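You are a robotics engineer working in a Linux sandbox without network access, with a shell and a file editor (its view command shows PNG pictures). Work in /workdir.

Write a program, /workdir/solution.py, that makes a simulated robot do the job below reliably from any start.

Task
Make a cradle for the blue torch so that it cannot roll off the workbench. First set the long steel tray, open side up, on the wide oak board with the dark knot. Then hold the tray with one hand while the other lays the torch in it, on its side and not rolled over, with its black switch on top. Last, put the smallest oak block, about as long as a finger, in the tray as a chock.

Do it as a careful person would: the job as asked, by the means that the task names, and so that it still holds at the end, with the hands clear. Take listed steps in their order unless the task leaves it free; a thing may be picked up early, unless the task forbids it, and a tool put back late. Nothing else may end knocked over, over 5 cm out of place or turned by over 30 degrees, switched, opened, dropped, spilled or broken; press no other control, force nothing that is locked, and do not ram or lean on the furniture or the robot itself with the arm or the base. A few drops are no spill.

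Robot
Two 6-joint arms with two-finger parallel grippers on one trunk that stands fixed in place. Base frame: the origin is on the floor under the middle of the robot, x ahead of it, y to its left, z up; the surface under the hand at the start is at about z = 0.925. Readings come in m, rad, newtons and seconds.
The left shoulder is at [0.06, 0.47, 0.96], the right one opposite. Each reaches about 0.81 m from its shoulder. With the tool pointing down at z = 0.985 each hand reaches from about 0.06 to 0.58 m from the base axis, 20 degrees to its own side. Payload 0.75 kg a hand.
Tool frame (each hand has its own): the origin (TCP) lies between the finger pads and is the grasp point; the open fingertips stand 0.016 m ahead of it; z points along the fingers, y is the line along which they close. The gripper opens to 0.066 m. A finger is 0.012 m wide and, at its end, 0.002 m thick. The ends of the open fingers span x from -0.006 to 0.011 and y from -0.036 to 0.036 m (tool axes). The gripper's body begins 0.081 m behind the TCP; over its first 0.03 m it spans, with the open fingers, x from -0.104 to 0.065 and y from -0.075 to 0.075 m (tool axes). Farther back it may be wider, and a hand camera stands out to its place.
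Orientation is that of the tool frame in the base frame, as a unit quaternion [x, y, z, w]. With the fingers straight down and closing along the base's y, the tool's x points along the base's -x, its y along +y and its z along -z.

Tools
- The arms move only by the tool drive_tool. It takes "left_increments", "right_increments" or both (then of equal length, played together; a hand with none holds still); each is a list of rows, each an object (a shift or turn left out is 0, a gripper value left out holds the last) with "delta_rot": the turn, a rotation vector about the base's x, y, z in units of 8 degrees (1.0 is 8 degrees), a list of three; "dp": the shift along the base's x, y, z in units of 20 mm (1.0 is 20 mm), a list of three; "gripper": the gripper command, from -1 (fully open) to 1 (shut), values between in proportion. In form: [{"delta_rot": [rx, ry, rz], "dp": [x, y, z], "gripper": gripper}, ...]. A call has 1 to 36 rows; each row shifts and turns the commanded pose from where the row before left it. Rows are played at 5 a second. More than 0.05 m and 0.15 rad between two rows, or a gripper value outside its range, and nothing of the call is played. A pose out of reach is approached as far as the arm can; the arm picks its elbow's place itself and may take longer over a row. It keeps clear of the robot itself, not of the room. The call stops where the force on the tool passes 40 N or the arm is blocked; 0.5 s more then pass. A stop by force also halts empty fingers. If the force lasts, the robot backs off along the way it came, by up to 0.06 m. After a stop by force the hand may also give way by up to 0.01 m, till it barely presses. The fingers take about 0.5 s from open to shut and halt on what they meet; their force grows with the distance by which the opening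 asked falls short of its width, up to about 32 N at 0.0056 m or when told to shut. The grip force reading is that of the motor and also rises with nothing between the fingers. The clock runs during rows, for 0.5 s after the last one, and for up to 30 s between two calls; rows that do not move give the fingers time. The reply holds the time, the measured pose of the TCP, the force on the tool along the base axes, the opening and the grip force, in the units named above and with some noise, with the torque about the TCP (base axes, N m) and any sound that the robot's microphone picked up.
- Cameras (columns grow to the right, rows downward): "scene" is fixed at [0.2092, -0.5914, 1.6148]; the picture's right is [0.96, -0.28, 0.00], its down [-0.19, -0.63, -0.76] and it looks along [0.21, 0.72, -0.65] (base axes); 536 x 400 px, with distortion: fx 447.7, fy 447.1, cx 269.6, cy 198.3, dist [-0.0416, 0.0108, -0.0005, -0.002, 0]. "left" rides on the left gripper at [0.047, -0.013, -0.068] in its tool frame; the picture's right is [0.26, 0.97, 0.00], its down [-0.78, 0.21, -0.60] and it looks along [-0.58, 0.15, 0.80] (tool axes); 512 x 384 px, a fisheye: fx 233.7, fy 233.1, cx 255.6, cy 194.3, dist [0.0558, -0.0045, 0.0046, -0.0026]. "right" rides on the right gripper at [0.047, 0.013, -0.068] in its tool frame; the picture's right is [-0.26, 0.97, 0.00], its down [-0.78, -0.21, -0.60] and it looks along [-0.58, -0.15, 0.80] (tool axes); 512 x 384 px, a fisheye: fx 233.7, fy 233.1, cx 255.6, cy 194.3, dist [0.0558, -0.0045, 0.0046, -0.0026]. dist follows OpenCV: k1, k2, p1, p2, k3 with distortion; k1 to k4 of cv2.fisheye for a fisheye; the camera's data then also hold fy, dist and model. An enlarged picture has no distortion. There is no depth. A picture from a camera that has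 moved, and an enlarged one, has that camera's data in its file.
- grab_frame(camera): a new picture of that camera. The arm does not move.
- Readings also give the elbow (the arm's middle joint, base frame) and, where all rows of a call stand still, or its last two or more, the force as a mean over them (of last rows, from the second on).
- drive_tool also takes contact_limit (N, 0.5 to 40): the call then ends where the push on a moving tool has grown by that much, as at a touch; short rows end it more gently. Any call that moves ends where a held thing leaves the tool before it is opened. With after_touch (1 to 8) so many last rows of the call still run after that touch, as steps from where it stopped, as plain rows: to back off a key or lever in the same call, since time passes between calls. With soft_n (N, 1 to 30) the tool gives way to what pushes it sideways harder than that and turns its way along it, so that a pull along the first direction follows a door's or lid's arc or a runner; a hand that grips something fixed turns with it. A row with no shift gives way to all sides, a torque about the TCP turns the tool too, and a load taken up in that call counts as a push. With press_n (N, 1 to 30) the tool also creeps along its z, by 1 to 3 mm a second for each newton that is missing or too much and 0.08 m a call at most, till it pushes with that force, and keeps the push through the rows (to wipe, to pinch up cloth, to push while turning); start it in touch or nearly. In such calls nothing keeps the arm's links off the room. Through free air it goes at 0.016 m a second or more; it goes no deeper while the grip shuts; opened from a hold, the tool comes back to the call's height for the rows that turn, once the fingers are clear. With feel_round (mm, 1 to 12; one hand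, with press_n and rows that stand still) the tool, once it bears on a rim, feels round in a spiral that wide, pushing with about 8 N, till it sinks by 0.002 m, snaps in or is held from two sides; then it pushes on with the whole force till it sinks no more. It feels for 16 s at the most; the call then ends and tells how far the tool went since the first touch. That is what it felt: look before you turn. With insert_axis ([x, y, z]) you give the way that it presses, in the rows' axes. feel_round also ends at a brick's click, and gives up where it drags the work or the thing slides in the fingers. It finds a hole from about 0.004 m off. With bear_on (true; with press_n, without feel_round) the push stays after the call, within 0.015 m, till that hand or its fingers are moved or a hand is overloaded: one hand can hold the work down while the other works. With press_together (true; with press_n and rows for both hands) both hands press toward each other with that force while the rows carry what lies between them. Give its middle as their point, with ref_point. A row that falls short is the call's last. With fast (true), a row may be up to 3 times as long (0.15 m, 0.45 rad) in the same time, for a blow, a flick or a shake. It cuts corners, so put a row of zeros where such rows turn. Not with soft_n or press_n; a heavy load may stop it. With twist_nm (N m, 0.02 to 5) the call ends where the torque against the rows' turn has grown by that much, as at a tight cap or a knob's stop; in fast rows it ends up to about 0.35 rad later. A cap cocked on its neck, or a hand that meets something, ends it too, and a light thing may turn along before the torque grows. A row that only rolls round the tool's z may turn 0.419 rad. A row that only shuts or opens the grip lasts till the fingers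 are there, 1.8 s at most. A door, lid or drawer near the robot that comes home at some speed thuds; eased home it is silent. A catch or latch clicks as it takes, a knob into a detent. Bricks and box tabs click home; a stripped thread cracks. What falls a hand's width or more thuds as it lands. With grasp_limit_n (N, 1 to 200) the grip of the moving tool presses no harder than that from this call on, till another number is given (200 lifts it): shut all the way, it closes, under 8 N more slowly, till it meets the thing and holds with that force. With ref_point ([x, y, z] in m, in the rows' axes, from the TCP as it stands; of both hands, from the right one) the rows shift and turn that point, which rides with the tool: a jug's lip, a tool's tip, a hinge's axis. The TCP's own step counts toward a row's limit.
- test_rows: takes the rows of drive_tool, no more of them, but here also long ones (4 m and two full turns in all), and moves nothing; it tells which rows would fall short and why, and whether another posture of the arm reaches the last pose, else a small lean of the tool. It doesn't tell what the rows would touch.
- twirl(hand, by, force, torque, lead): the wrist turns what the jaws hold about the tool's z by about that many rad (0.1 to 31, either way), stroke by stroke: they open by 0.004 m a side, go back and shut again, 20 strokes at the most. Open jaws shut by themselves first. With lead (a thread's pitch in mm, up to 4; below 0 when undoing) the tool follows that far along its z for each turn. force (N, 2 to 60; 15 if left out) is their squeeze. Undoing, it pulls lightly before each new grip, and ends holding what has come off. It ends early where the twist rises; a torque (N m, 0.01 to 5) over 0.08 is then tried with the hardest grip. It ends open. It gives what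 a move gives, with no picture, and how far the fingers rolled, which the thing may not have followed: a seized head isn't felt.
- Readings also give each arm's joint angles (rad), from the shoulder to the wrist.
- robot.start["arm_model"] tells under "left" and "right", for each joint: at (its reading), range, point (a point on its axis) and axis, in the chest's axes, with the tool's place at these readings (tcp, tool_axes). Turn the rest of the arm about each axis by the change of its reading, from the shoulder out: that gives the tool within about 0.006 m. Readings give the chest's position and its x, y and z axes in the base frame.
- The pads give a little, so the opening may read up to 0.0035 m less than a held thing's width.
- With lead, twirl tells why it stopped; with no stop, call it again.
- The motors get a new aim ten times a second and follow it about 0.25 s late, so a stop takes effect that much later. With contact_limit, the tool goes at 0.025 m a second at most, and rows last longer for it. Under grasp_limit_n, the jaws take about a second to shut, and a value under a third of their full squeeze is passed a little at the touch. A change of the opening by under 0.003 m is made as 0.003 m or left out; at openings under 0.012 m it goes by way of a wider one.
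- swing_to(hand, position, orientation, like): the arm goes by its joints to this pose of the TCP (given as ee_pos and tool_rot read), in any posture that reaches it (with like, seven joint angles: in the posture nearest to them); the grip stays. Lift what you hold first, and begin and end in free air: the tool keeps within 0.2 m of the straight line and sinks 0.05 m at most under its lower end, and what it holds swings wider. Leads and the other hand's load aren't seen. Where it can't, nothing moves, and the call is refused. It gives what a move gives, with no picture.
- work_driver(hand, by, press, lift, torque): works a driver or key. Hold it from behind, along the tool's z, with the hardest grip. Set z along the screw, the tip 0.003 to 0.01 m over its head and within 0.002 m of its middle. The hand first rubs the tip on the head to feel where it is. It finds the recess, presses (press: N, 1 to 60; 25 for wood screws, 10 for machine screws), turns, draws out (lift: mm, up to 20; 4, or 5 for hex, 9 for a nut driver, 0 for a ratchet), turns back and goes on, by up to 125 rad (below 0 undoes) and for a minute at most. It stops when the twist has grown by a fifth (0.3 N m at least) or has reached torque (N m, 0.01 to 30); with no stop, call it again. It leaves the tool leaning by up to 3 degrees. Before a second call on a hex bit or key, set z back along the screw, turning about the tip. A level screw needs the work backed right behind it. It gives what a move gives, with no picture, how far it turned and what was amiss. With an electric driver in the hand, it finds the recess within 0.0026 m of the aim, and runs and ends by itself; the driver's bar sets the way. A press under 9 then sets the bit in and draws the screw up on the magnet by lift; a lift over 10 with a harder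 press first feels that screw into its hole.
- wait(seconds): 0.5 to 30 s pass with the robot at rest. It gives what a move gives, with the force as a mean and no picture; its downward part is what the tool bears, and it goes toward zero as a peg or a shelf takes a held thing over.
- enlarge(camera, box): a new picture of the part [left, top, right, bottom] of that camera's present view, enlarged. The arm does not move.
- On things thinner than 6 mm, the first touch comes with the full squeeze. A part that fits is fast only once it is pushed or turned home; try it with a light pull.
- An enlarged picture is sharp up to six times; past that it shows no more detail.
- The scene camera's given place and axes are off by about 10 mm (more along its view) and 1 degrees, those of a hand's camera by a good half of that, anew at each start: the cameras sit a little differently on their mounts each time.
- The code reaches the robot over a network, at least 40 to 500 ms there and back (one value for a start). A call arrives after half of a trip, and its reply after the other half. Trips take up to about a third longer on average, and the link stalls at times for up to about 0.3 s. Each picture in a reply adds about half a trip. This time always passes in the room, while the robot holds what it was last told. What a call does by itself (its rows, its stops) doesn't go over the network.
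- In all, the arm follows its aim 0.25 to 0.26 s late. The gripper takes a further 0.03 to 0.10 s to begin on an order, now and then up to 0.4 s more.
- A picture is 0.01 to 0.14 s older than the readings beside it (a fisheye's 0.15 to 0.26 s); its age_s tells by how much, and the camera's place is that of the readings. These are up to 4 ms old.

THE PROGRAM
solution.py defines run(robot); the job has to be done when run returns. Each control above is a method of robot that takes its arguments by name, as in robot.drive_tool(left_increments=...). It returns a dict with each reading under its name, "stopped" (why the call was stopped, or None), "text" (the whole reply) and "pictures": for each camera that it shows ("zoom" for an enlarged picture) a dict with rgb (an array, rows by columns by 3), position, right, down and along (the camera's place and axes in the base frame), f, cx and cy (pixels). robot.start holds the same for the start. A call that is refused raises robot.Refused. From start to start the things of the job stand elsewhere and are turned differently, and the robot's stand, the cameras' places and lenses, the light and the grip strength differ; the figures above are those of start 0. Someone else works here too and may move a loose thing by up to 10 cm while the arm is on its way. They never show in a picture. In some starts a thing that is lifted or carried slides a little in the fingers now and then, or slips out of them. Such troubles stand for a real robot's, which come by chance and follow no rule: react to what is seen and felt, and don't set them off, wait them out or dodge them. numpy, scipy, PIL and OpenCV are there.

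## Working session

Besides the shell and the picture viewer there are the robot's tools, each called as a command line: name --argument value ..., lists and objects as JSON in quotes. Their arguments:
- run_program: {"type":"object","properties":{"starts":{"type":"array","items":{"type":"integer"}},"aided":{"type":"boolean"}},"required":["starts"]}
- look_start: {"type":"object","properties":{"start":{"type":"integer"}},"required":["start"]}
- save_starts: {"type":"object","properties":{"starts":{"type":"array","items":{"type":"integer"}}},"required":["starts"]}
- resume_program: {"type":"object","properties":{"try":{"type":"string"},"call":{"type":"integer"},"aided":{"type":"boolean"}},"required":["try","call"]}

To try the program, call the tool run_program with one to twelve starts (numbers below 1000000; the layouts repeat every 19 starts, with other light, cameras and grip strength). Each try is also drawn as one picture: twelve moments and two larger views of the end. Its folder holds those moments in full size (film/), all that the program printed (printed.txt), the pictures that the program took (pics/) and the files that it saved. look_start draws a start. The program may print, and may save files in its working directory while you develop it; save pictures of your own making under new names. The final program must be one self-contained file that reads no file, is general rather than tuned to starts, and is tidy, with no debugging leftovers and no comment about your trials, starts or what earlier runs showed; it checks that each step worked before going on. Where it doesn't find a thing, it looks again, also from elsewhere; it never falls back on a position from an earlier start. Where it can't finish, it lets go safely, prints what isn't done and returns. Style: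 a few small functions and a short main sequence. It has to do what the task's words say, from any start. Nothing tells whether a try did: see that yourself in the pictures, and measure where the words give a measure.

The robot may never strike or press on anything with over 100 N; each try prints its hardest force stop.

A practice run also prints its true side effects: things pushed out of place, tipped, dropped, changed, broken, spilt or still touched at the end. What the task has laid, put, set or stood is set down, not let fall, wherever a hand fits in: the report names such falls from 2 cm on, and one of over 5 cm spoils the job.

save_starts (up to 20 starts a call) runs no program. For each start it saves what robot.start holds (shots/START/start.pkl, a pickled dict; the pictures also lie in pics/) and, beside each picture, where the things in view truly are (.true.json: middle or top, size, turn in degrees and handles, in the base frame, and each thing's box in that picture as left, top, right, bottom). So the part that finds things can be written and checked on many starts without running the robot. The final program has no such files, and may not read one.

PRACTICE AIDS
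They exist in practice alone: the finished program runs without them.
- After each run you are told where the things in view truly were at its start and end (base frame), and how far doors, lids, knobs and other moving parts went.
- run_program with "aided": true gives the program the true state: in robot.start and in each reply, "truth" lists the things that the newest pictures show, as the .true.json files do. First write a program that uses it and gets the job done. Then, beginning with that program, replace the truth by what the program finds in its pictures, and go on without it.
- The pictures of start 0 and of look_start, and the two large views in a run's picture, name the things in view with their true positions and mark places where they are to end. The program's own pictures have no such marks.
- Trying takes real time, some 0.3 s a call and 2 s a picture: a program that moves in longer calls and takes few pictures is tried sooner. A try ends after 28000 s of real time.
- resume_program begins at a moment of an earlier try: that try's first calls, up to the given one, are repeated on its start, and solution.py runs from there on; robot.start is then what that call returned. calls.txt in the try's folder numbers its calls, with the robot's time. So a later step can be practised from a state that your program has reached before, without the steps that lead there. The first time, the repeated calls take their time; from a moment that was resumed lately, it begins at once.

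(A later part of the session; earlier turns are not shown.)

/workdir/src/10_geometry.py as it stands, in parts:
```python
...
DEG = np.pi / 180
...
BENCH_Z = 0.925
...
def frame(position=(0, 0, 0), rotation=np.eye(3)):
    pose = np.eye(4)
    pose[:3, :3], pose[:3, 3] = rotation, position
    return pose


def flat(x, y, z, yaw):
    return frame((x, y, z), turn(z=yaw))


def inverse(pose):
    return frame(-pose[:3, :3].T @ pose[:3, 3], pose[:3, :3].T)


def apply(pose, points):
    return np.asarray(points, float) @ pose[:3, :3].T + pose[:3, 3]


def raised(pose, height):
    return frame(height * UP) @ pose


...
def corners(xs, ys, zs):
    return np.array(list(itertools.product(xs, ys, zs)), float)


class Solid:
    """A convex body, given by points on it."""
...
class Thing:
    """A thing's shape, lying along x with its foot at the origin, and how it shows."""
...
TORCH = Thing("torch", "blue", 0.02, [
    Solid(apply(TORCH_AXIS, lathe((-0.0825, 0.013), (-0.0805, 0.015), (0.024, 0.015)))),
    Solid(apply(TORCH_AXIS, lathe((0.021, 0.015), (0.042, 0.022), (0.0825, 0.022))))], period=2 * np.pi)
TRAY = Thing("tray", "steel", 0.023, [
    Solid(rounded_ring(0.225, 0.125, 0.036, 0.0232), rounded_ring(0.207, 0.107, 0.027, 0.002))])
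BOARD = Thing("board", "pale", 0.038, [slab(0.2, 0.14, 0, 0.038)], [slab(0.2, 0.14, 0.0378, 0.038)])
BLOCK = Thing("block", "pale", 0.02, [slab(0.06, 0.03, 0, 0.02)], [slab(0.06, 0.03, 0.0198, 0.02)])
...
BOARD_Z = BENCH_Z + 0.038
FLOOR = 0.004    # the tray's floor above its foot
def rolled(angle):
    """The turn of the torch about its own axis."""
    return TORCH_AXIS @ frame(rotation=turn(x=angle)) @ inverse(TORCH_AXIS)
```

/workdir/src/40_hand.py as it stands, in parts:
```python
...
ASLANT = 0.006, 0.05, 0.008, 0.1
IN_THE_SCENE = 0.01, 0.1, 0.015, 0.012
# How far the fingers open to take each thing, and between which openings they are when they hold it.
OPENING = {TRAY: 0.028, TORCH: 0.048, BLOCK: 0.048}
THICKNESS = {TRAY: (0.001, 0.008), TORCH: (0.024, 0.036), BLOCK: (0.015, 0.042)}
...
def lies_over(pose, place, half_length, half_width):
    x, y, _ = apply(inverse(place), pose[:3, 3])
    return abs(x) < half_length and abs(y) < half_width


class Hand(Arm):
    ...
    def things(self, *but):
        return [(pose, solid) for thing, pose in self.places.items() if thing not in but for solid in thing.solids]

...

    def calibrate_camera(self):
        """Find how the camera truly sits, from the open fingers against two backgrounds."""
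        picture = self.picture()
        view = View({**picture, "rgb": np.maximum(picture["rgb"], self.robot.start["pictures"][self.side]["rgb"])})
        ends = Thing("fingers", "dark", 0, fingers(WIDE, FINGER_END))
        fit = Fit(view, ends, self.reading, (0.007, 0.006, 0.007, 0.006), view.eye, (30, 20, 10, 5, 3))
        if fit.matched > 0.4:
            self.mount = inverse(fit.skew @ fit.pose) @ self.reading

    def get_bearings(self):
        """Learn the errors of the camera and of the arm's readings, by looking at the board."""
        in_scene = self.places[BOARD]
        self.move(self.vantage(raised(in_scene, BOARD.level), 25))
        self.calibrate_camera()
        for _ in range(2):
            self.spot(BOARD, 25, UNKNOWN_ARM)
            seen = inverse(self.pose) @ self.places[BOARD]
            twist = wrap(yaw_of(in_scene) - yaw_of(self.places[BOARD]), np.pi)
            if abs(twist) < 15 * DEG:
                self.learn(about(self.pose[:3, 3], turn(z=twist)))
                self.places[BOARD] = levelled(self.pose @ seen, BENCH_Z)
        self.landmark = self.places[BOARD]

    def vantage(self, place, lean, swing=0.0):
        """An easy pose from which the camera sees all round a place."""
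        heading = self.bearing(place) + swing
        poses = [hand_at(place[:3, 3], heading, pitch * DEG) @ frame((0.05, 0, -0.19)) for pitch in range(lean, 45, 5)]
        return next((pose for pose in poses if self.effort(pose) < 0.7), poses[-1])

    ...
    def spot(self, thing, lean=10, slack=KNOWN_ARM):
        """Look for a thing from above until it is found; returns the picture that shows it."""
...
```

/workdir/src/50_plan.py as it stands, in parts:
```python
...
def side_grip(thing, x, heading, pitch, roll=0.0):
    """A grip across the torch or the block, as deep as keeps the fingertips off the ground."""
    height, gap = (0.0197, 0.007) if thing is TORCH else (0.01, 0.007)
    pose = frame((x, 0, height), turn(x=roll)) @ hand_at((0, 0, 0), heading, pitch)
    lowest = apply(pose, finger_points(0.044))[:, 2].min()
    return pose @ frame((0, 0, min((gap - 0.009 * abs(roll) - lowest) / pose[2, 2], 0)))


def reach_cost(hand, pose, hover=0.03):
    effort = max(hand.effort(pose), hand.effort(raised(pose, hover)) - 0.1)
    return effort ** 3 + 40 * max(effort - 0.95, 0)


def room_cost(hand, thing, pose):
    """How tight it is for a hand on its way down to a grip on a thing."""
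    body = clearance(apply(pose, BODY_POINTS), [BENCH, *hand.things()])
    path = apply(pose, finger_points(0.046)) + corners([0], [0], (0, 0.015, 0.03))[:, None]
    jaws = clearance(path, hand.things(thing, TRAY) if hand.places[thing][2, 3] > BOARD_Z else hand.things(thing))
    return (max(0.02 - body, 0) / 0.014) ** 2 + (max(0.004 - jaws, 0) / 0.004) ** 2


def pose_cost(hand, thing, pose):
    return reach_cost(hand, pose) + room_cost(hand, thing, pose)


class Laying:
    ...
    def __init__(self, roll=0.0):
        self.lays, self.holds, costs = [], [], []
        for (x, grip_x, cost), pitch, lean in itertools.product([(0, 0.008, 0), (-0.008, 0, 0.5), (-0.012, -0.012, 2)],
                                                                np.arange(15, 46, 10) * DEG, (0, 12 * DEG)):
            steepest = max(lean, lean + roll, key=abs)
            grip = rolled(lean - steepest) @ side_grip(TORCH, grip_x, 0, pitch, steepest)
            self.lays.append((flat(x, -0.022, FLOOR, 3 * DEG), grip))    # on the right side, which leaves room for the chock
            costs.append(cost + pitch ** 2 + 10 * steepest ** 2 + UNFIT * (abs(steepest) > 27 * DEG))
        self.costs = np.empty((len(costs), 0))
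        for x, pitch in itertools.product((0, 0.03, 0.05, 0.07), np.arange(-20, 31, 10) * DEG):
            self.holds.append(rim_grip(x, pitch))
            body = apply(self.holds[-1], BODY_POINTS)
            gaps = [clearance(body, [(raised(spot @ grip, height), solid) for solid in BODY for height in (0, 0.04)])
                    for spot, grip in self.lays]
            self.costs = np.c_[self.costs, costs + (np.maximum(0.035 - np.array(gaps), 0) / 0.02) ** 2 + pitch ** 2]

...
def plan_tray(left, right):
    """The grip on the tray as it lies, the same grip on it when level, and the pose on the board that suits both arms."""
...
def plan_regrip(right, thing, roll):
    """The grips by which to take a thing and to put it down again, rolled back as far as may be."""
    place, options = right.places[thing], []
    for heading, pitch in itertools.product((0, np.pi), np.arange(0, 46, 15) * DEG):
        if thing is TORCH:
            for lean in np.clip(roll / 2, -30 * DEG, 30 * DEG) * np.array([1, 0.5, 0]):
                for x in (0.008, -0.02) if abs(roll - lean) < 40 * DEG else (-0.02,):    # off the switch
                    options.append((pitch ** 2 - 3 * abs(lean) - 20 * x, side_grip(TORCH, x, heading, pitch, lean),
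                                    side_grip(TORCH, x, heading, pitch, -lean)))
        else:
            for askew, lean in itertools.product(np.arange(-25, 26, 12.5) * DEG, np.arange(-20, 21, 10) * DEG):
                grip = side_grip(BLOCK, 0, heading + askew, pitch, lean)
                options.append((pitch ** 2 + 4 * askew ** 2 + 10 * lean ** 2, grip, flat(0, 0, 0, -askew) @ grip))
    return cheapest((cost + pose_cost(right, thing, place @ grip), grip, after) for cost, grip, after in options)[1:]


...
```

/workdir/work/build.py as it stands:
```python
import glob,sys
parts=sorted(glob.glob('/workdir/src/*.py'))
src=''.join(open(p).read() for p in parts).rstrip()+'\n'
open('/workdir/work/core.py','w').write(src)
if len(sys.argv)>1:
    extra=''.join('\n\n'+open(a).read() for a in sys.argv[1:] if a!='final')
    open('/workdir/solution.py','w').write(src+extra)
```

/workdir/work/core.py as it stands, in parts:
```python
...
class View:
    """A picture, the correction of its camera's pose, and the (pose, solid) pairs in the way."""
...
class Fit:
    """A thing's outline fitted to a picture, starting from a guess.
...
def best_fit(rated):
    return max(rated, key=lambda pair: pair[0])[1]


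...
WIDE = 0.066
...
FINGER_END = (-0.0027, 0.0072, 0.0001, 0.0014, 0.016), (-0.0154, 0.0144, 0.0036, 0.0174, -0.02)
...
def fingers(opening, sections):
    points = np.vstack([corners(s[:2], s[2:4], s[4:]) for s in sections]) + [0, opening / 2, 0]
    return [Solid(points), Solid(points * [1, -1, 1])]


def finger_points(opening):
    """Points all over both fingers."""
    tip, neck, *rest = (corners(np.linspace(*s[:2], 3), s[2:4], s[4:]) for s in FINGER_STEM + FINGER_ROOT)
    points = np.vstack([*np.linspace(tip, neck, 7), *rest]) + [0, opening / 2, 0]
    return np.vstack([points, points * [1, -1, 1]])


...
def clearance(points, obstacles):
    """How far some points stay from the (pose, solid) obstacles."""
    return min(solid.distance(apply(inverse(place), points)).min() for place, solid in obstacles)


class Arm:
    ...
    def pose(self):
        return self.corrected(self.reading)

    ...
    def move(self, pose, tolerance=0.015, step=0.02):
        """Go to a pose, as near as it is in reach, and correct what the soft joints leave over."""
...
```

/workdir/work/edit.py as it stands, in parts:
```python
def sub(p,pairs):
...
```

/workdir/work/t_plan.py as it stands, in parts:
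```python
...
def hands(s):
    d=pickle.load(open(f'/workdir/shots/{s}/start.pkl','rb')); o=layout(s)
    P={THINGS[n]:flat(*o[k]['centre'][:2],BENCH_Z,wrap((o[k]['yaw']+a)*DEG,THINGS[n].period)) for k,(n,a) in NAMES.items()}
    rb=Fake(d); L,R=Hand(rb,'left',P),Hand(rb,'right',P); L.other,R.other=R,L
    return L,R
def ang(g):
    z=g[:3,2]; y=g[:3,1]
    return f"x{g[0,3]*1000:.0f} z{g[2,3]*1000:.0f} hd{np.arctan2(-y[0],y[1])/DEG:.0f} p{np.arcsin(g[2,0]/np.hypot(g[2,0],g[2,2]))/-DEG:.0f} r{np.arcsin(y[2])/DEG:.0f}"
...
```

```bash
cd /workdir/work; python3 - <<'E'
from edit import sub
sub('src/40_hand.py',[(('    def calibrate_camera','        for _ in range(2):\n            self.spot(BOARD'),'''    def calibrate_camera(self):
        """Find how the camera truly sits, from the open fingers against several backgrounds."""
        ends = Thing("fingers", "dark", 0, fingers(WIDE, FINGER_END))
        shifts = corners((-0.006, 0, 0.006), (-0.006, 0, 0.006), np.linspace(-0.02, 0.02, 5))
        lightest = self.robot.start["pictures"][self.side]["rgb"]
        for swing in (0, 0.5, -0.5):
            self.move(self.vantage(raised(self.places[BOARD], BOARD.level), 25, swing))
            picture = self.picture()
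            lightest = np.maximum(lightest, picture["rgb"])
            view = View({**picture, "rgb": lightest})
            guesses = [frame(view.pose[:3, :3] @ shift) @ self.reading for shift in shifts]
            fits = [Fit(view, ends, guess, ON_ITS_MOUNT, view.eye, (30, 20, 10, 5, 3)) for guess in guesses]
            fit = best_fit([(fit.matched, fit) for fit in fits])
            self.mount = inverse(fit.skew @ fit.pose) @ self.reading
            if fit.matched > 0.55:
                return

    def get_bearings(self):
        """Learn the errors of the camera and of the arm's readings, by looking at the board."""
        in_scene = self.places[BOARD]
        self.calibrate_camera()
'''),('IN_THE_SCENE = 0.01, 0.1, 0.015, 0.012\n','IN_THE_SCENE = 0.01, 0.1, 0.015, 0.012\nON_ITS_MOUNT = 0.01, 0.006, 0.01, 0.006\n')])
sub('src/10_geometry.py',[('BOARD = Thing("board"','''TRAY_WALLS = [Solid(corners((-0.11, 0.11), (side * 0.0525, side * 0.1), [0.002]),
                    corners((-0.11, 0.11), (side * 0.0615, side * 0.1), [0.0232])) for side in (-1, 1)]
BOARD = Thing("board"''')])
sub('src/50_plan.py',[(('    path = apply(pose, finger','    return (max(0.02 - body'),'''    around = hand.things(thing)
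    if lies_over(hand.places[thing], hand.places[TRAY], 0.1, 0.052) and hand.places[thing][2, 3] > BOARD_Z:
        around = hand.things(thing, TRAY) + [(hand.places[TRAY], wall) for wall in TRAY_WALLS]
    jaws = clearance(apply(pose, finger_points(0.046)) + corners([0], [0], (0, 0.015, 0.03))[:, None], around)
'''),
('def reach_cost(','''def torch_grips(x, heading, pitch, *leans):
    """Equally deep grips on the torch that lean sideways by several angles."""
    steepest = max(leans, key=abs)
    return [rolled(lean - steepest) @ side_grip(TORCH, x, heading, pitch, steepest) for lean in leans]


def reach_cost('''),
('''            steepest = max(lean, lean + roll, key=abs)
            grip = rolled(lean - steepest) @ side_grip(TORCH, grip_x, 0, pitch, steepest)
''','''            steepest = max(lean, abs(lean + roll))
            grip, _ = torch_grips(grip_x, 0, pitch, lean, lean + roll)
'''),('(abs(steepest) > 27 * DEG)','(steepest > 27 * DEG)'),
(('            for lean in np.clip(roll / 2','        else:\n            for askew'),'''            for lean in np.clip([roll / 2, roll / 4, 0, -0.25, 0.25, -0.5, 0.5], -0.52, 0.52):
                after = np.clip(lean - roll, -0.52, 0.52)
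                cost = pitch ** 2 + lean ** 2 + after ** 2 + 3 * abs(roll - lean + after)
                for x in (0.008, -0.02) if abs(roll - lean) < 40 * DEG else (-0.02,):    # off the switch
                    options.append((cost - 20 * x, *torch_grips(x, heading, pitch, lean, after)))
''')])
E
python3 build.py; cat > t_wall.py <<'E'
from t_plan import *
L,R=hands(64%19); g,_,goal=plan_tray(L,R); R.places[TRAY]=goal
for y in (-.041,-.03,0,.03,.041):
  for roll in (0,36,108,-108,180):
    R.places[TORCH]=goal@flat(0,y,FLOOR,4*DEG*-np.sign(y)); g,a=plan_regrip(R,TORCH,roll*DEG)
    print(y,roll,ang(g),'->',ang(a),f'{pose_cost(R,TORCH,R.places[TORCH]@g):.1f}')
R.places[TORCH]=flat(.42,-.2,BENCH_Z,.5)
for roll in (0,36,72,108,-108,180):
    g,a=plan_regrip(R,TORCH,roll*DEG); print(roll,ang(g),'->',ang(a))
E
python3 t_wall.py
```

```text
-0.041 0 x-26 z29 hd-0 p30 r-29 -> x-26 z29 hd-0 p30 r-29 0.5
-0.041 36 x-26 z29 hd0 p30 r-29 -> x-26 z29 hd-0 p30 r-30 0.5
-0.041 108 x-26 z29 hd0 p30 r-29 -> x-26 z29 hd-0 p30 r-30 0.5
-0.041 -108 x-26 z29 hd-3 p31 r-27 -> x-26 z29 hd0 p30 r30 0.5
-0.041 180 x-26 z29 hd0 p30 r-29 -> x-26 z29 hd-0 p30 r-30 0.5
-0.03 0 x1 z26 hd-0 p45 r-14 -> x1 z26 hd-0 p45 r-14 0.4
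-0.03 36 x-2 z29 hd1 p45 r-0 -> x-2 z28 hd-0 p45 r-30 0.5
-0.03 108 x-26 z30 hd1 p30 r-0 -> x-26 z29 hd-0 p30 r-30 1.0
-0.03 -108 x-26 z29 hd-3 p31 r-27 -> x-26 z29 hd0 p30 r30 0.6
-0.03 180 x-26 z30 hd1 p30 r-0 -> x-26 z29 hd-0 p30 r-30 1.0
0 0 x4 z23 hd-0 p45 r0 -> x4 z23 hd-0 p45 r0 0.2
0 36 x-1 z29 hd2 p46 r9 -> x-1 z28 hd-0 p45 r-27 0.1
0 108 x-26 z29 hd0 p30 r30 -> x-26 z28 hd-3 p32 r-30 0.1
0 -108 x-30 z28 hd-0 p45 r-30 -> x-30 z27 hd3 p47 r30 0.4
0 180 x-26 z29 hd0 p30 r30 -> x-26 z28 hd-3 p32 r-30 0.1
0.03 0 x1 z26 hd0 p45 r14 -> x1 z26 hd0 p45 r14 0.4
0.03 36 x-1 z29 hd2 p46 r9 -> x-1 z28 hd-0 p45 r-27 0.1
0.03 108 x-26 z29 hd3 p31 r27 -> x-26 z29 hd-0 p30 r-30 0.2
0.03 -108 x-30 z29 hd-1 p45 r0 -> x-30 z28 hd0 p45 r30 0.8
0.03 180 x-26 z29 hd0 p30 r30 -> x-26 z28 hd-3 p32 r-30 0.3
0.041 0 x-26 z29 hd0 p30 r29 -> x-26 z29 hd0 p30 r29 0.2
0.041 36 x-26 z29 hd0 p30 r29 -> x-26 z30 hd-2 p31 r-7 0.2
0.041 108 x-26 z29 hd3 p31 r27 -> x-26 z29 hd-0 p30 r-30 0.2
0.041 -108 x-26 z29 hd-0 p30 r29 -> x-26 z29 hd0 p30 r30 0.2
0.041 180 x-26 z29 hd0 p30 r30 -> x-26 z28 hd-3 p32 r-30 0.3
0 x8 z23 hd-0 p0 r0 -> x8 z23 hd-0 p0 r0
36 x8 z27 hd0 p0 r18 -> x8 z27 hd-2 p1 r-18
72 x-20 z28 hd0 p0 r30 -> x-20 z27 hd-3 p2 r-30
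108 x-20 z28 hd0 p0 r30 -> x-20 z27 hd-3 p2 r-30
-108 x-20 z28 hd-0 p0 r-30 -> x-20 z27 hd3 p2 r30
180 x-20 z28 hd0 p0 r30 -> x-20 z27 hd-3 p2 r-30
```

```bash
cd /workdir; python3 work/build.py work/dbg.py work/trace.py
```

```text
(no output)
```

run_program --starts '[66,67,68,69,70,71,72,73,74,75,76,77]' --aided true

```text
start 66: the program ran to its end; ended at 255 s after 111 calls; force stops 0; side effects: none; picture: runs/019_start66/film.png
truly, at the start (base frame, m): magnetic parts tray middle [0.521, 0.198, 0.937], turned -90.0 degrees; thick oak sample middle [0.483, 0.025, 0.944], turned -80.0 degrees; torch middle [0.404, -0.284, 0.947], turned -9.0 degrees; magnet tray top [0.521, 0.198, 0.929], turned -90.0 degrees; oak scrap middle [0.563, -0.186, 0.935], turned -108.0 degrees; box of wood screws middle [0.465, 0.526, 0.951], turned -90.0 degrees; long oak offcut middle [0.592, 0.683, 0.944], turned -104.0 degrees; orbital sander middle [0.586, 0.441, 0.995], turned 50.0 degrees
truly, at the end (base frame, m): magnetic parts tray middle [0.481, 0.022, 0.975], turned -51.0 degrees; thick oak sample middle [0.483, 0.025, 0.944], turned -80.0 degrees; torch middle [0.496, 0.013, 0.989], turned 42.0 degrees; magnet tray top [0.481, 0.022, 0.967], turned -51.0 degrees; oak scrap middle [0.432, 0.023, 0.977], turned -142.0 degrees; orbital sander middle [0.586, 0.441, 0.995], turned 50.0 degrees; box of wood screws middle [0.465, 0.526, 0.951], turned -90.0 degrees

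calls 111 clock 254.8 real 344

start 67: the program ran to its end; ended at 855 s after 389 calls; force stops 0; side effects: none; picture: runs/019_start67/film.png
truly, at the start (base frame, m): magnetic parts tray middle [0.521, 0.248, 0.937], turned -90.0 degrees; thick oak sample middle [0.506, 0.058, 0.944], turned -15.0 degrees; torch middle [0.363, -0.261, 0.947], turned 45.0 degrees; magnet tray top [0.521, 0.248, 0.929], turned -90.0 degrees; oak scrap middle [0.593, -0.268, 0.935], turned 138.0 degrees; box of wood screws middle [0.465, 0.576, 0.951], turned -90.0 degrees; orbital sander middle [0.586, 0.491, 0.995], turned 50.0 degrees; long oak offcut middle [0.592, 0.733, 0.944], turned -104.0 degrees
truly, at the end (base frame, m): magnetic parts tray middle [0.498, 0.042, 0.975], turned -39.0 degrees; thick oak sample middle [0.506, 0.058, 0.944], turned -15.0 degrees; torch middle [0.426, -0.193, 0.941], turned 54.0 degrees; magnet tray top [0.498, 0.042, 0.967], turned -39.0 degrees; oak scrap middle [0.593, -0.268, 0.935], turned 138.0 degrees; orbital sander middle [0.586, 0.491, 0.995], turned 50.0 degrees; box of wood screws middle [0.465, 0.576, 0.951], turned -90.0 degrees
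 tray slipped out of the fingers. |  tray slipped out of the fingers. |  tray slipped out of the fingers. |  tray slipped out of the fingers. |  tray slipped out of the fingers. |  tray slipped out of the fingers. |  tray slipped out of the fingers. |  tray slipped out of the fingers. |  tray slipped out of the fingers. |  tray slipped out of the fingers. |  torch slipped out of the fingers. | [308] regrip |  torch slipped out of the fingers. | [334] regrip |  torch slipped out of the fingers. | [360] regrip |  torch slipped out of the fingers. | Not done: the torch does not lie in the tray  | Not done: the block is not in the tray.
calls 389 clock 855.0 real 903

start 68: the program ran to its end; ended at 253 s after 146 calls; force stops 0; side effects: none; picture: runs/019_start68/film.png
truly, at the start (base frame, m): magnetic parts tray middle [0.521, 0.148, 0.937], turned -90.0 degrees; thick oak sample middle [0.496, -0.039, 0.944], turned 114.0 degrees; torch middle [0.421, -0.333, 0.947], turned 16.0 degrees; magnet tray top [0.521, 0.148, 0.929], turned -90.0 degrees; oak scrap middle [0.684, -0.283, 0.935], turned 77.0 degrees; box of wood screws middle [0.465, 0.476, 0.951], turned -90.0 degrees; long oak offcut middle [0.592, 0.633, 0.944], turned -104.0 degrees; orbital sander middle [0.586, 0.391, 0.995], turned 50.0 degrees
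truly, at the end (base frame, m): magnetic parts tray middle [0.479, -0.029, 0.975], turned -39.0 degrees; thick oak sample middle [0.496, -0.039, 0.944], turned 114.0 degrees; torch middle [0.486, -0.042, 0.989], turned 54.0 degrees; magnet tray top [0.479, -0.029, 0.967], turned -39.0 degrees; oak scrap middle [0.425, -0.044, 0.977], turned 52.0 degrees; box of wood screws middle [0.465, 0.476, 0.951], turned -90.0 degrees; orbital sander middle [0.586, 0.391, 0.995], turned 50.0 degrees
[84] regrip 
calls 146 clock 253.4 real 379

start 69: the program ran to its end; ended at 515 s after 257 calls; force stops 0; side effects: none; picture: runs/019_start69/film.png
truly, at the start (base frame, m): magnetic parts tray middle [0.521, 0.148, 0.937], turned -90.0 degrees; thick oak sample middle [0.524, -0.069, 0.944], turned -5.0 degrees; torch middle [0.346, -0.213, 0.947], turned 25.0 degrees; magnet tray top [0.521, 0.148, 0.929], turned -90.0 degrees; oak scrap middle [0.513, -0.299, 0.935], turned 46.0 degrees; box of wood screws middle [0.465, 0.476, 0.951], turned -90.0 degrees; long oak offcut middle [0.592, 0.633, 0.944], turned -104.0 degrees; orbital sander middle [0.586, 0.391, 0.995], turned 50.0 degrees
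truly, at the end (base frame, m): magnetic parts tray middle [0.506, -0.027, 0.975], turned -80.0 degrees; thick oak sample middle [0.524, -0.069, 0.944], turned -5.0 degrees; torch middle [0.508, -0.049, 0.989], turned 13.0 degrees; magnet tray top [0.506, -0.027, 0.967], turned -80.0 degrees; oak scrap middle [0.467, -0.012, 0.977], turned 10.0 degrees; box of wood screws middle [0.465, 0.476, 0.951], turned -90.0 degrees; orbital sander middle [0.586, 0.391, 0.995], turned 50.0 degrees
 torch is not where it was. |  left hand missed the tray. |  left hand missed the tray. |  left hand missed the tray.
calls 257 clock 514.7 real 604

start 70: the program ran to its end; ended at 248 s after 130 calls; force stops 0; side effects: none; picture: runs/019_start70/film.png
truly, at the start (base frame, m): magnetic parts tray middle [0.521, 0.248, 0.937], turned -90.0 degrees; thick oak sample middle [0.484, 0.047, 0.944], turned 131.0 degrees; torch middle [0.38, -0.159, 0.947], turned 20.0 degrees; magnet tray top [0.521, 0.248, 0.929], turned -90.0 degrees; oak scrap middle [0.623, -0.277, 0.935], turned -125.0 degrees; box of wood screws middle [0.465, 0.576, 0.951], turned -90.0 degrees; long oak offcut middle [0.592, 0.733, 0.944], turned -104.0 degrees; orbital sander middle [0.586, 0.491, 0.995], turned 50.0 degrees
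truly, at the end (base frame, m): magnetic parts tray middle [0.485, 0.047, 0.975], turned -50.0 degrees; thick oak sample middle [0.484, 0.047, 0.944], turned 131.0 degrees; torch middle [0.49, 0.026, 0.989], turned 44.0 degrees; magnet tray top [0.485, 0.047, 0.967], turned -50.0 degrees; oak scrap middle [0.432, 0.035, 0.977], turned -140.0 degrees; orbital sander middle [0.586, 0.491, 0.995], turned 50.0 degrees; box of wood screws middle [0.465, 0.576, 0.951], turned -90.0 degrees
 tray slipped out of the fingers.
calls 130 clock 248.2 real 349

start 71: the program ran to its end; ended at 238 s after 131 calls; force stops 0; side effects: none; picture: runs/019_start71/film.png
truly, at the start (base frame, m): magnetic parts tray middle [0.521, 0.248, 0.937], turned -90.0 degrees; thick oak sample middle [0.457, 0.048, 0.944], turned -106.0 degrees; torch middle [0.407, -0.169, 0.947], turned 46.0 degrees; magnet tray top [0.521, 0.248, 0.929], turned -90.0 degrees; oak scrap middle [0.636, -0.215, 0.935], turned 107.0 degrees; box of wood screws middle [0.465, 0.576, 0.951], turned -90.0 degrees; long oak offcut middle [0.592, 0.733, 0.944], turned -104.0 degrees; orbital sander middle [0.586, 0.491, 0.995], turned 50.0 degrees
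truly, at the end (base frame, m): magnetic parts tray middle [0.455, 0.046, 0.975], turned -51.0 degrees; thick oak sample middle [0.457, 0.048, 0.944], turned -105.0 degrees; torch middle [0.463, 0.026, 0.989], turned 42.0 degrees; magnet tray top [0.455, 0.046, 0.967], turned -51.0 degrees; oak scrap middle [0.399, 0.036, 0.977], turned -141.0 degrees; orbital sander middle [0.586, 0.491, 0.995], turned 50.0 degrees; box of wood screws middle [0.465, 0.576, 0.951], turned -90.0 degrees
[80] regrip 
calls 131 clock 238.0 real 341

start 72: the program ran to its end; ended at 257 s after 135 calls; force stops 0; side effects: none; picture: runs/019_start72/film.png
truly, at the start (base frame, m): magnetic parts tray middle [0.521, 0.148, 0.937], turned -90.0 degrees; thick oak sample middle [0.47, -0.051, 0.944], turned 80.0 degrees; torch middle [0.463, -0.306, 0.947], turned 76.0 degrees; magnet tray top [0.521, 0.148, 0.929], turned -90.0 degrees; oak scrap middle [0.669, -0.192, 0.935], turned -37.0 degrees; box of wood screws middle [0.465, 0.476, 0.951], turned -90.0 degrees; long oak offcut middle [0.592, 0.633, 0.944], turned -104.0 degrees; orbital sander middle [0.586, 0.391, 0.995], turned 50.0 degrees
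truly, at the end (base frame, m): magnetic parts tray middle [0.458, -0.039, 0.975], turned -49.0 degrees; thick oak sample middle [0.47, -0.051, 0.944], turned 80.0 degrees; torch middle [0.471, -0.059, 0.989], turned 44.0 degrees; magnet tray top [0.458, -0.039, 0.967], turned -49.0 degrees; oak scrap middle [0.41, -0.052, 0.977], turned 41.0 degrees; box of wood screws middle [0.465, 0.476, 0.951], turned -90.0 degrees; orbital sander middle [0.586, 0.391, 0.995], turned 50.0 degrees
[82] regrip 
calls 135 clock 256.8 real 363

start 73: the program ran to its end; ended at 315 s after 129 calls; force stops 0; side effects: none; picture: runs/019_start73/film.png
truly, at the start (base frame, m): magnetic parts tray middle [0.521, 0.148, 0.937], turned -90.0 degrees; thick oak sample middle [0.453, -0.041, 0.944], turned 104.0 degrees; torch middle [0.39, -0.272, 0.947], turned 23.0 degrees; magnet tray top [0.521, 0.148, 0.929], turned -90.0 degrees; oak scrap middle [0.615, -0.243, 0.935], turned 17.0 degrees; box of wood screws middle [0.465, 0.476, 0.951], turned -90.0 degrees; long oak offcut middle [0.593, 0.633, 0.944], turned -104.0 degrees; orbital sander middle [0.586, 0.391, 0.995], turned 50.0 degrees
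truly, at the end (base frame, m): magnetic parts tray middle [0.45, -0.034, 0.975], turned -49.0 degrees; thick oak sample middle [0.453, -0.041, 0.944], turned 104.0 degrees; torch middle [0.463, -0.059, 0.989], turned 44.0 degrees; magnet tray top [0.45, -0.034, 0.967], turned -49.0 degrees; oak scrap middle [0.402, -0.057, 0.977], turned 42.0 degrees; box of wood screws middle [0.465, 0.476, 0.951], turned -90.0 degrees; orbital sander middle [0.586, 0.391, 0.995], turned 50.0 degrees
 torch is not where it was.
calls 129 clock 314.5 real 405

start 74: the program ran to its end; ended at 263 s after 118 calls; force stops 0; side effects: none; picture: runs/019_start74/film.png
truly, at the start (base frame, m): magnetic parts tray middle [0.521, 0.298, 0.937], turned -90.0 degrees; thick oak sample middle [0.53, 0.096, 0.944], turned -90.0 degrees; torch middle [0.408, -0.088, 0.947], turned 141.0 degrees; magnet tray top [0.521, 0.298, 0.929], turned -90.0 degrees; oak scrap middle [0.571, -0.167, 0.935], turned -134.0 degrees; box of wood screws middle [0.465, 0.626, 0.951], turned -90.0 degrees; orbital sander middle [0.586, 0.541, 0.995], turned 50.0 degrees; long oak offcut middle [0.592, 0.783, 0.944], turned -104.0 degrees
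truly, at the end (base frame, m): magnetic parts tray middle [0.507, 0.082, 0.975], turned -61.0 degrees; thick oak sample middle [0.53, 0.096, 0.944], turned -90.0 degrees; torch middle [0.505, 0.058, 0.989], turned 32.0 degrees; magnet tray top [0.507, 0.082, 0.967], turned -61.0 degrees; oak scrap middle [0.453, 0.08, 0.977], turned -151.0 degrees; orbital sander middle [0.586, 0.541, 0.995], turned 50.0 degrees; box of wood screws middle [0.465, 0.626, 0.951], turned -90.0 degrees; wood router middle [0.744, 0.214, 1.039], turned -70.0 degrees

calls 118 clock 262.8 real 364

start 75: the program ran to its end; ended at 247 s after 133 calls; force stops 0; side effects: none; picture: runs/019_start75/film.png
truly, at the start (base frame, m): magnetic parts tray middle [0.521, 0.248, 0.937], turned -90.0 degrees; thick oak sample middle [0.478, 0.049, 0.944], turned -102.0 degrees; torch middle [0.421, -0.226, 0.947], turned 3.0 degrees; magnet tray top [0.521, 0.248, 0.929], turned -90.0 degrees; oak scrap middle [0.594, -0.112, 0.935], turned 114.0 degrees; box of wood screws middle [0.465, 0.576, 0.951], turned -90.0 degrees; long oak offcut middle [0.592, 0.733, 0.944], turned -104.0 degrees; orbital sander middle [0.586, 0.491, 0.995], turned 50.0 degrees
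truly, at the end (base frame, m): magnetic parts tray middle [0.477, 0.05, 0.975], turned -50.0 degrees; thick oak sample middle [0.478, 0.049, 0.944], turned -103.0 degrees; torch middle [0.488, 0.032, 0.989], turned 43.0 degrees; magnet tray top [0.477, 0.05, 0.967], turned -50.0 degrees; oak scrap middle [0.427, 0.041, 0.977], turned -139.0 degrees; orbital sander middle [0.586, 0.491, 0.995], turned 50.0 degrees
[81] regrip 
calls 133 clock 247.0 real 355

start 76: the program ran to its end; ended at 346 s after 163 calls; force stops 0; side effects: none; picture: runs/019_start76/film.png
truly, at the start (base frame, m): magnetic parts tray middle [0.521, 0.148, 0.937], turned -90.0 degrees; thick oak sample middle [0.477, -0.034, 0.944], turned -94.0 degrees; torch middle [0.374, -0.212, 0.947], turned -150.0 degrees; magnet tray top [0.521, 0.148, 0.929], turned -90.0 degrees; oak scrap middle [0.556, -0.22, 0.935], turned -77.0 degrees; box of wood screws middle [0.465, 0.476, 0.951], turned -90.0 degrees; long oak offcut middle [0.593, 0.633, 0.944], turned -104.0 degrees; orbital sander middle [0.586, 0.391, 0.995], turned 50.0 degrees
truly, at the end (base frame, m): magnetic parts tray middle [0.462, -0.025, 0.975], turned -37.0 degrees; thick oak sample middle [0.477, -0.034, 0.944], turned -94.0 degrees; torch middle [0.478, -0.044, 0.989], turned 54.0 degrees; magnet tray top [0.462, -0.025, 0.967], turned -37.0 degrees; oak scrap middle [0.418, -0.046, 0.977], turned -128.0 degrees; box of wood screws middle [0.465, 0.476, 0.951], turned -90.0 degrees; orbital sander middle [0.586, 0.391, 0.995], turned 50.0 degrees
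 torch slipped out of the fingers. |  block is not where it was.
calls 163 clock 346.2 real 450

start 77: the program ran to its end; ended at 247 s after 138 calls; force stops 0; side effects: none; picture: runs/019_start77/film.png
truly, at the start (base frame, m): magnetic parts tray middle [0.571, 0.298, 0.937], turned -90.0 degrees; thick oak sample middle [0.51, 0.068, 0.944], turned 94.0 degrees; torch middle [0.436, -0.185, 0.947], turned 120.0 degrees; magnet tray top [0.571, 0.298, 0.929], turned -90.0 degrees; oak scrap middle [0.606, -0.176, 0.935], turned 106.0 degrees; box of wood screws middle [0.515, 0.626, 0.951], turned -90.0 degrees; orbital sander middle [0.636, 0.541, 0.995], turned 50.0 degrees
truly, at the end (base frame, m): magnetic parts tray middle [0.496, 0.068, 0.975], turned -52.0 degrees; thick oak sample middle [0.51, 0.068, 0.944], turned 94.0 degrees; torch middle [0.503, 0.052, 0.989], turned 42.0 degrees; magnet tray top [0.496, 0.068, 0.967], turned -52.0 degrees; oak scrap middle [0.439, 0.06, 0.977], turned -141.0 degrees; orbital sander middle [0.636, 0.541, 0.995], turned 50.0 degrees; box of wood screws middle [0.515, 0.626, 0.951], turned -90.0 degrees
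[81] regrip 
calls 138 clock 246.8 real 354
```

```bash
cd /workdir; cut -c1-150 runs/019_start67/trace.txt | grep -v "still\|find board\|Trying\|HOLD\|plan tray\|TROUBLE" | sed -n 1,110p
```

```text
[5] l bearings [-3.8  1.9  2.6] rise 3 mount [-2. -0.  0.]
[7] l find tray (0.511,0.237,z0.925 y-0 r0 p-0) m0.83 s0.83 st0.9 T(0.521,0.248,z0.925 y0 t0)
[12] r bearings [3.1 0.  0.1] rise 5 mount [2.  0.  3.8]
[13] l find tray (0.512,0.237,z0.925 y-0 r0 p-0) m0.83 s0.83 st0.2 T(0.521,0.248,z0.925 y0 t0)
[17] l find tray (0.508,0.237,z0.925 y-1 r0 p-0) m0.47 s0.85 st0.2 T(0.521,0.248,z0.925 y0 t0)
[19] l find tray (0.507,0.237,z0.925 y-0 r0 p-0) m0.43 s0.91 st0.3 T(0.521,0.248,z0.925 y0 t0)
[22] l down [ 1.  -0.2 -0.1]mm [-0.2 -0.1  0. ]deg push 6 open 0.0281
[23] l clasp tray 0.0026 rel [ 0.9 60.7 23.5] x1 hd0 p15 r-20
   STOP 24 stopped in row 6 (left hand): the held thing left the tool; the commanded pose is now the measured one
[34] l find tray (0.510,0.238,z0.925 y0 r0 p-0) m0.80 s0.80 st0.3 T(0.520,0.249,z0.925 y0 t0)
[40] l find tray (0.507,0.238,z0.925 y-0 r0 p-0) m0.47 s0.86 st0.2 T(0.520,0.249,z0.925 y0 t0)
[42] l find tray (0.505,0.238,z0.925 y-0 r0 p-0) m0.41 s0.88 st0.1 T(0.520,0.249,z0.925 y0 t0)
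[45] l down [-0.7 -1.8 -0.4]mm [-0.1 -0.1 -0.5]deg push 7 open 0.0281
[46] l clasp tray 0.0030 rel [-0.5 60.7 22.7] x-1 hd-1 p15 r-20
   STOP 47 stopped in row 6 (left hand): the held thing left the tool; the commanded pose is now the measured one
[57] l find tray (0.510,0.237,z0.925 y0 r0 p-0) m0.81 s0.81 st0.2 T(0.519,0.248,z0.925 y0 t0)
[63] l find tray (0.506,0.237,z0.925 y-0 r0 p-0) m0.45 s0.83 st0.1 T(0.519,0.248,z0.925 y0 t0)
[65] l find tray (0.505,0.237,z0.925 y-0 r0 p-0) m0.42 s0.91 st0.2 T(0.519,0.248,z0.925 y0 t0)
[68] l down [-0.7 -0.8 -2.8]mm [ 0.   0.5 -0.2]deg push 0 open 0.0278
[69] l clasp tray 0.0030 rel [-0.6 59.8 21.3] x-1 hd-0 p15 r-20
   STOP 70 stopped in row 7 (left hand): the held thing left the tool; the commanded pose is now the measured one
[80] l find tray (0.515,0.234,z0.925 y2 r0 p-0) m0.85 s0.85 st0.5 T(0.524,0.244,z0.925 y2 t0)
[86] l find tray (0.510,0.234,z0.925 y2 r0 p-0) m0.47 s0.87 st0.1 T(0.524,0.244,z0.925 y2 t0)
[88] l find tray (0.510,0.234,z0.925 y2 r0 p-0) m0.43 s0.91 st0.4 T(0.524,0.244,z0.925 y2 t0)
[91] l down [-0.4 -0.3 -1.6]mm [ 0.2  0.4 -0.1]deg push 2 open 0.0281
[92] l clasp tray 0.0030 rel [-0.2 59.9 22.5] x-0 hd-0 p15 r-20
   STOP 93 stopped in row 7 (left hand): the held thing left the tool; the commanded pose is now the measured one
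[103] l find tray (0.513,0.234,z0.925 y2 r0 p-0) m0.82 s0.82 st0.4 T(0.522,0.244,z0.925 y2 t0)
[109] l find tray (0.509,0.234,z0.925 y2 r0 p-0) m0.45 s0.84 st0.2 T(0.522,0.244,z0.925 y2 t0)
[111] l find tray (0.508,0.234,z0.925 y2 r0 p-0) m0.44 s0.94 st0.3 T(0.522,0.244,z0.925 y2 t0)
[114] l down [-0.5 -0.2  1. ]mm [ 0.  -0.2 -0. ]deg push 7 open 0.0281
[115] l clasp tray 0.0030 rel [-0.3 60.5 24.2] x-0 hd-0 p15 r-20
   STOP 116 stopped in row 6 (left hand): the held thing left the tool; the commanded pose is now the measured one
[126] l find tray (0.511,0.235,z0.925 y2 r0 p-0) m0.82 s0.82 st0.3 T(0.519,0.245,z0.925 y2 t0)
[132] l find tray (0.507,0.235,z0.925 y2 r0 p-0) m0.47 s0.86 st0.2 T(0.519,0.245,z0.925 y2 t0)
[134] l find tray (0.507,0.235,z0.925 y2 r0 p-0) m0.40 s0.87 st0.3 T(0.519,0.245,z0.925 y2 t0)
[138] l down [-0.  -0.1  0.7]mm [-0. -0.  0.]deg push 8 open 0.0281
[139] l clasp tray 0.0030 rel [-0.  60.8 24.4] x-0 hd-0 p15 r-20
   STOP 140 stopped in row 6 (left hand): the held thing left the tool; the commanded pose is now the measured one
[150] l find tray (0.510,0.237,z0.925 y2 r0 p-0) m0.83 s0.83 st0.5 T(0.517,0.247,z0.925 y2 t0)
[155] l find tray (0.507,0.237,z0.925 y2 r0 p-0) m0.50 s0.85 st0.3 T(0.517,0.247,z0.925 y2 t0)
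[157] l find tray (0.506,0.237,z0.925 y2 r0 p-0) m0.43 s0.93 st0.4 T(0.517,0.247,z0.925 y2 t0)
[160] l down [ 0.6  0.6 -2.6]mm [0.1 0.2 0.2]deg push 3 open 0.0278
[161] l clasp tray 0.0030 rel [ 0.5 59.7 22. ] x1 hd0 p15 r-20
   STOP 162 stopped in row 7 (left hand): the held thing left the tool; the commanded pose is now the measured one
[172] l find tray (0.508,0.238,z0.925 y3 r0 p-0) m0.83 s0.83 st0.7 T(0.515,0.248,z0.925 y2 t0)
[178] l find tray (0.505,0.238,z0.925 y2 r0 p-0) m0.47 s0.85 st0.4 T(0.515,0.248,z0.925 y2 t0)
[180] l find tray (0.504,0.238,z0.925 y2 r0 p-0) m0.44 s0.93 st0.2 T(0.515,0.248,z0.925 y2 t0)
[183] l down [0.7 0.  0.5]mm [-0.  -0.2  0.1]deg push 7 open 0.0278
[184] l clasp tray 0.0030 rel [ 0.8 60.5 24.2] x1 hd-0 p15 r-20
   STOP 185 stopped in row 6 (left hand): the held thing left the tool; the commanded pose is now the measured one
[195] l find tray (0.507,0.238,z0.925 y2 r0 p-0) m0.82 s0.82 st0.4 T(0.514,0.248,z0.925 y2 t0)
[201] l find tray (0.503,0.238,z0.925 y2 r0 p-0) m0.45 s0.82 st0.2 T(0.514,0.248,z0.925 y2 t0)
[203] l find tray (0.504,0.238,z0.925 y2 r0 p-0) m0.42 s0.88 st0.4 T(0.514,0.248,z0.925 y2 t0)
[206] l down [-0.5 -1.3  0.5]mm [-0.3 -0.1 -0.1]deg push 7 open 0.0278
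[207] l clasp tray 0.0030 rel [-0.9 60.3 23.4] x-1 hd-1 p15 r-20
   STOP 208 stopped in row 6 (left hand): the held thing left the tool; the commanded pose is now the measured one
[218] l find tray (0.506,0.235,z0.925 y2 r0 p-0) m0.82 s0.82 st0.6 T(0.512,0.244,z0.925 y3 t0)
[224] l find tray (0.503,0.234,z0.925 y2 r0 p-0) m0.47 s0.85 st0.3 T(0.512,0.244,z0.925 y3 t0)
[226] l find tray (0.502,0.234,z0.925 y2 r0 p-0) m0.42 s0.87 st0.4 T(0.512,0.244,z0.925 y3 t0)
[230] l down [ 1.3 -0.3 -1.6]mm [-0.1 -0.   0.3]deg push 7 open 0.0278
[231] l clasp tray 0.0030 rel [ 1.2 59.8 22.3] x1 hd-0 p15 r-20
   STOP 232 stopped in row 7 (left hand): the held thing left the tool; the commanded pose is now the measured one
[242] l find tray (0.512,0.232,z0.925 y3 r0 p-0) m0.87 s0.87 st0.8 T(0.518,0.241,z0.925 y3 t0)
[247] l find tray (0.508,0.232,z0.925 y3 r0 p-0) m0.47 s0.82 st0.3 T(0.518,0.241,z0.925 y3 t0)
[249] l find tray (0.508,0.231,z0.925 y3 r0 p-0) m0.44 s0.91 st0.5 T(0.518,0.241,z0.925 y3 t0)
[252] l down [ 0.  -0.5  0.4]mm [ 0.1  0.2 -0.5]deg push 8 open 0.0281
[253] l clasp tray 0.0026 rel [ 0.1 60.5 23.6] x0 hd-1 p15 r-20
[256] r aslant tray (0.503,0.064,z0.994 y49 r1 p-0) guess (0.497,0.058,z0.995 y50 r2 p-1) m0.58 s0.69 st0.2 T(0.503,0.050,z0.989 y50 t2)
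[261] l down [-1.1  0.6  2.7]mm [0.5 0.1 0.2]deg push -9 open 0.0026
[264] r find tray (0.495,0.054,z0.963 y50 r0 p-0) m0.82 s0.82 st0.2 T(0.498,0.042,z0.963 y51 t0)
[266] r find torch (0.365,-0.257,z0.925 y45 r0 p-0) m1.00 s1.00 st0.7 T(0.363,-0.261,z0.925 y45 t0)
[266] roll -2
[266] plan torch c0.9 x0 x2 hd0 p45 r12 hold x70 hd-0 p0 r-20
[270] r find torch (0.363,-0.249,z0.925 y46 r0 p-0) m0.54 s0.96 st0.5 T(0.363,-0.261,z0.925 y45 t0)
[272] r find torch (0.364,-0.249,z0.925 y46 r0 p-0) m0.70 s0.98 st0.5 T(0.363,-0.261,z0.925 y45 t0)
[275] r down [ 1.1 -0.2  0.1]mm [ 0.2 -0.2  0.3]deg push 5 open 0.0481
[276] r clasp torch 0.0285 rel [ 2.  -1.8 26. ] x2 hd0 p45 r10
[279] l find tray (0.490,0.031,z0.963 y51 r0 p-0) m0.53 s1.00 st0.0 T(0.498,0.042,z0.963 y51 t0)
[282] l find tray (0.488,0.031,z0.963 y51 r0 p-0) m0.37 s1.00 st0.1 T(0.498,0.042,z0.963 y51 t0)
[288] l down [-0.8  0.1 -1.4]mm [ 0.   0.3 -0.2]deg push -6 open 0.0278
[289] l clasp tray 0.0030 rel [69.7 61.4 22.7] x70 hd-0 p-0 r-20
   STOP 290 stopped in row 9 (right hand): the held thing left the tool; the commanded pose is now the measured one
[302] r find tray (0.495,0.053,z0.963 y50 r0 p-0) m0.86 s0.86 st0.3 T(0.498,0.042,z0.963 y51 t0)
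[304] r find torch (0.316,-0.226,z0.925 y53 r0 p-0) m0.89 s1.00 st0.3 T(0.314,-0.231,z0.901 y51 t143)
[304] roll None
[306] r find torch (0.311,-0.217,z0.925 y53 r0 p-0) m1.00 s1.00 st0.2 T(0.314,-0.231,z0.901 y51 t143)
[306] roll None
[308] r find torch (0.318,-0.232,z0.925 y52 r0 p-0) m1.00 s1.00 st0.4 T(0.314,-0.231,z0.901 y51 t143)
[308] roll None
[308] plan torch c405.3 x-8 x0 hd-0 p51 r0 hold x70 hd-0 p0 r-20
[308] plan regrip x-20 hd0 p0 r30 -> x-20 hd-3 p2 r-30
[308] handy (0.420,-0.223,z0.925 y19 r0 p-0)
[311] r find torch (0.312,-0.225,z0.925 y53 r0 p-0) m0.91 s0.99 st0.9 T(0.314,-0.231,z0.901 y51 t143)
[313] r find torch (0.311,-0.224,z0.925 y53 r0 p-0) m0.90 s0.94 st0.3 T(0.314,-0.231,z0.901 y51 t143)
[317] r down [-1.1 -0.1 10.8]mm [-0.2  1.4 -0. ]deg push -7 open 0.0481
[318] r clasp torch 0.0281 rel [-20.7  -4.2  39. ] x-21 hd-1 p-1 r30
   STOP 319 stopped in row 5 (right hand): the held thing left the tool; the commanded pose is now the measured one
[328] r find tray (0.495,0.054,z0.963 y51 r0 p-0) m0.83 s0.83 st0.4 T(0.498,0.042,z0.963 y51 t0)
[330] r find torch (0.300,-0.226,z0.925 y52 r0 p-0) m0.99 s0.99 st0.3 T(0.299,-0.231,z0.901 y51 t143)
[330] roll None
[332] r find torch (0.296,-0.219,z0.925 y52 r0 p-0) m0.98 s0.98 st0.4 T(0.299,-0.231,z0.901 y51 t143)
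[332] roll None
[334] r find torch (0.303,-0.232,z0.925 y51 r0 p-0) m1.00 s1.00 st0.2 T(0.299,-0.231,z0.901 y51 t143)
[334] roll None
[334] plan torch c413.6 x-8 x0 hd-0 p51 r0 hold x70 hd-0 p0 r-20
[334] plan regrip x-20 hd0 p0 r30 -> x-20 hd-3 p2 r-30
[334] handy (0.420,-0.223,z0.925 y19 r0 p-0)
[337] r find torch (0.297,-0.226,z0.925 y52 r0 p-0) m0.87 s0.98 st0.8 T(0.299,-0.231,z0.901 y51 t143)
[339] r find torch (0.297,-0.224,z0.925 y52 r0 p-0) m0.91 s0.91 st0.3 T(0.299,-0.231,z0.901 y51 t143)
```

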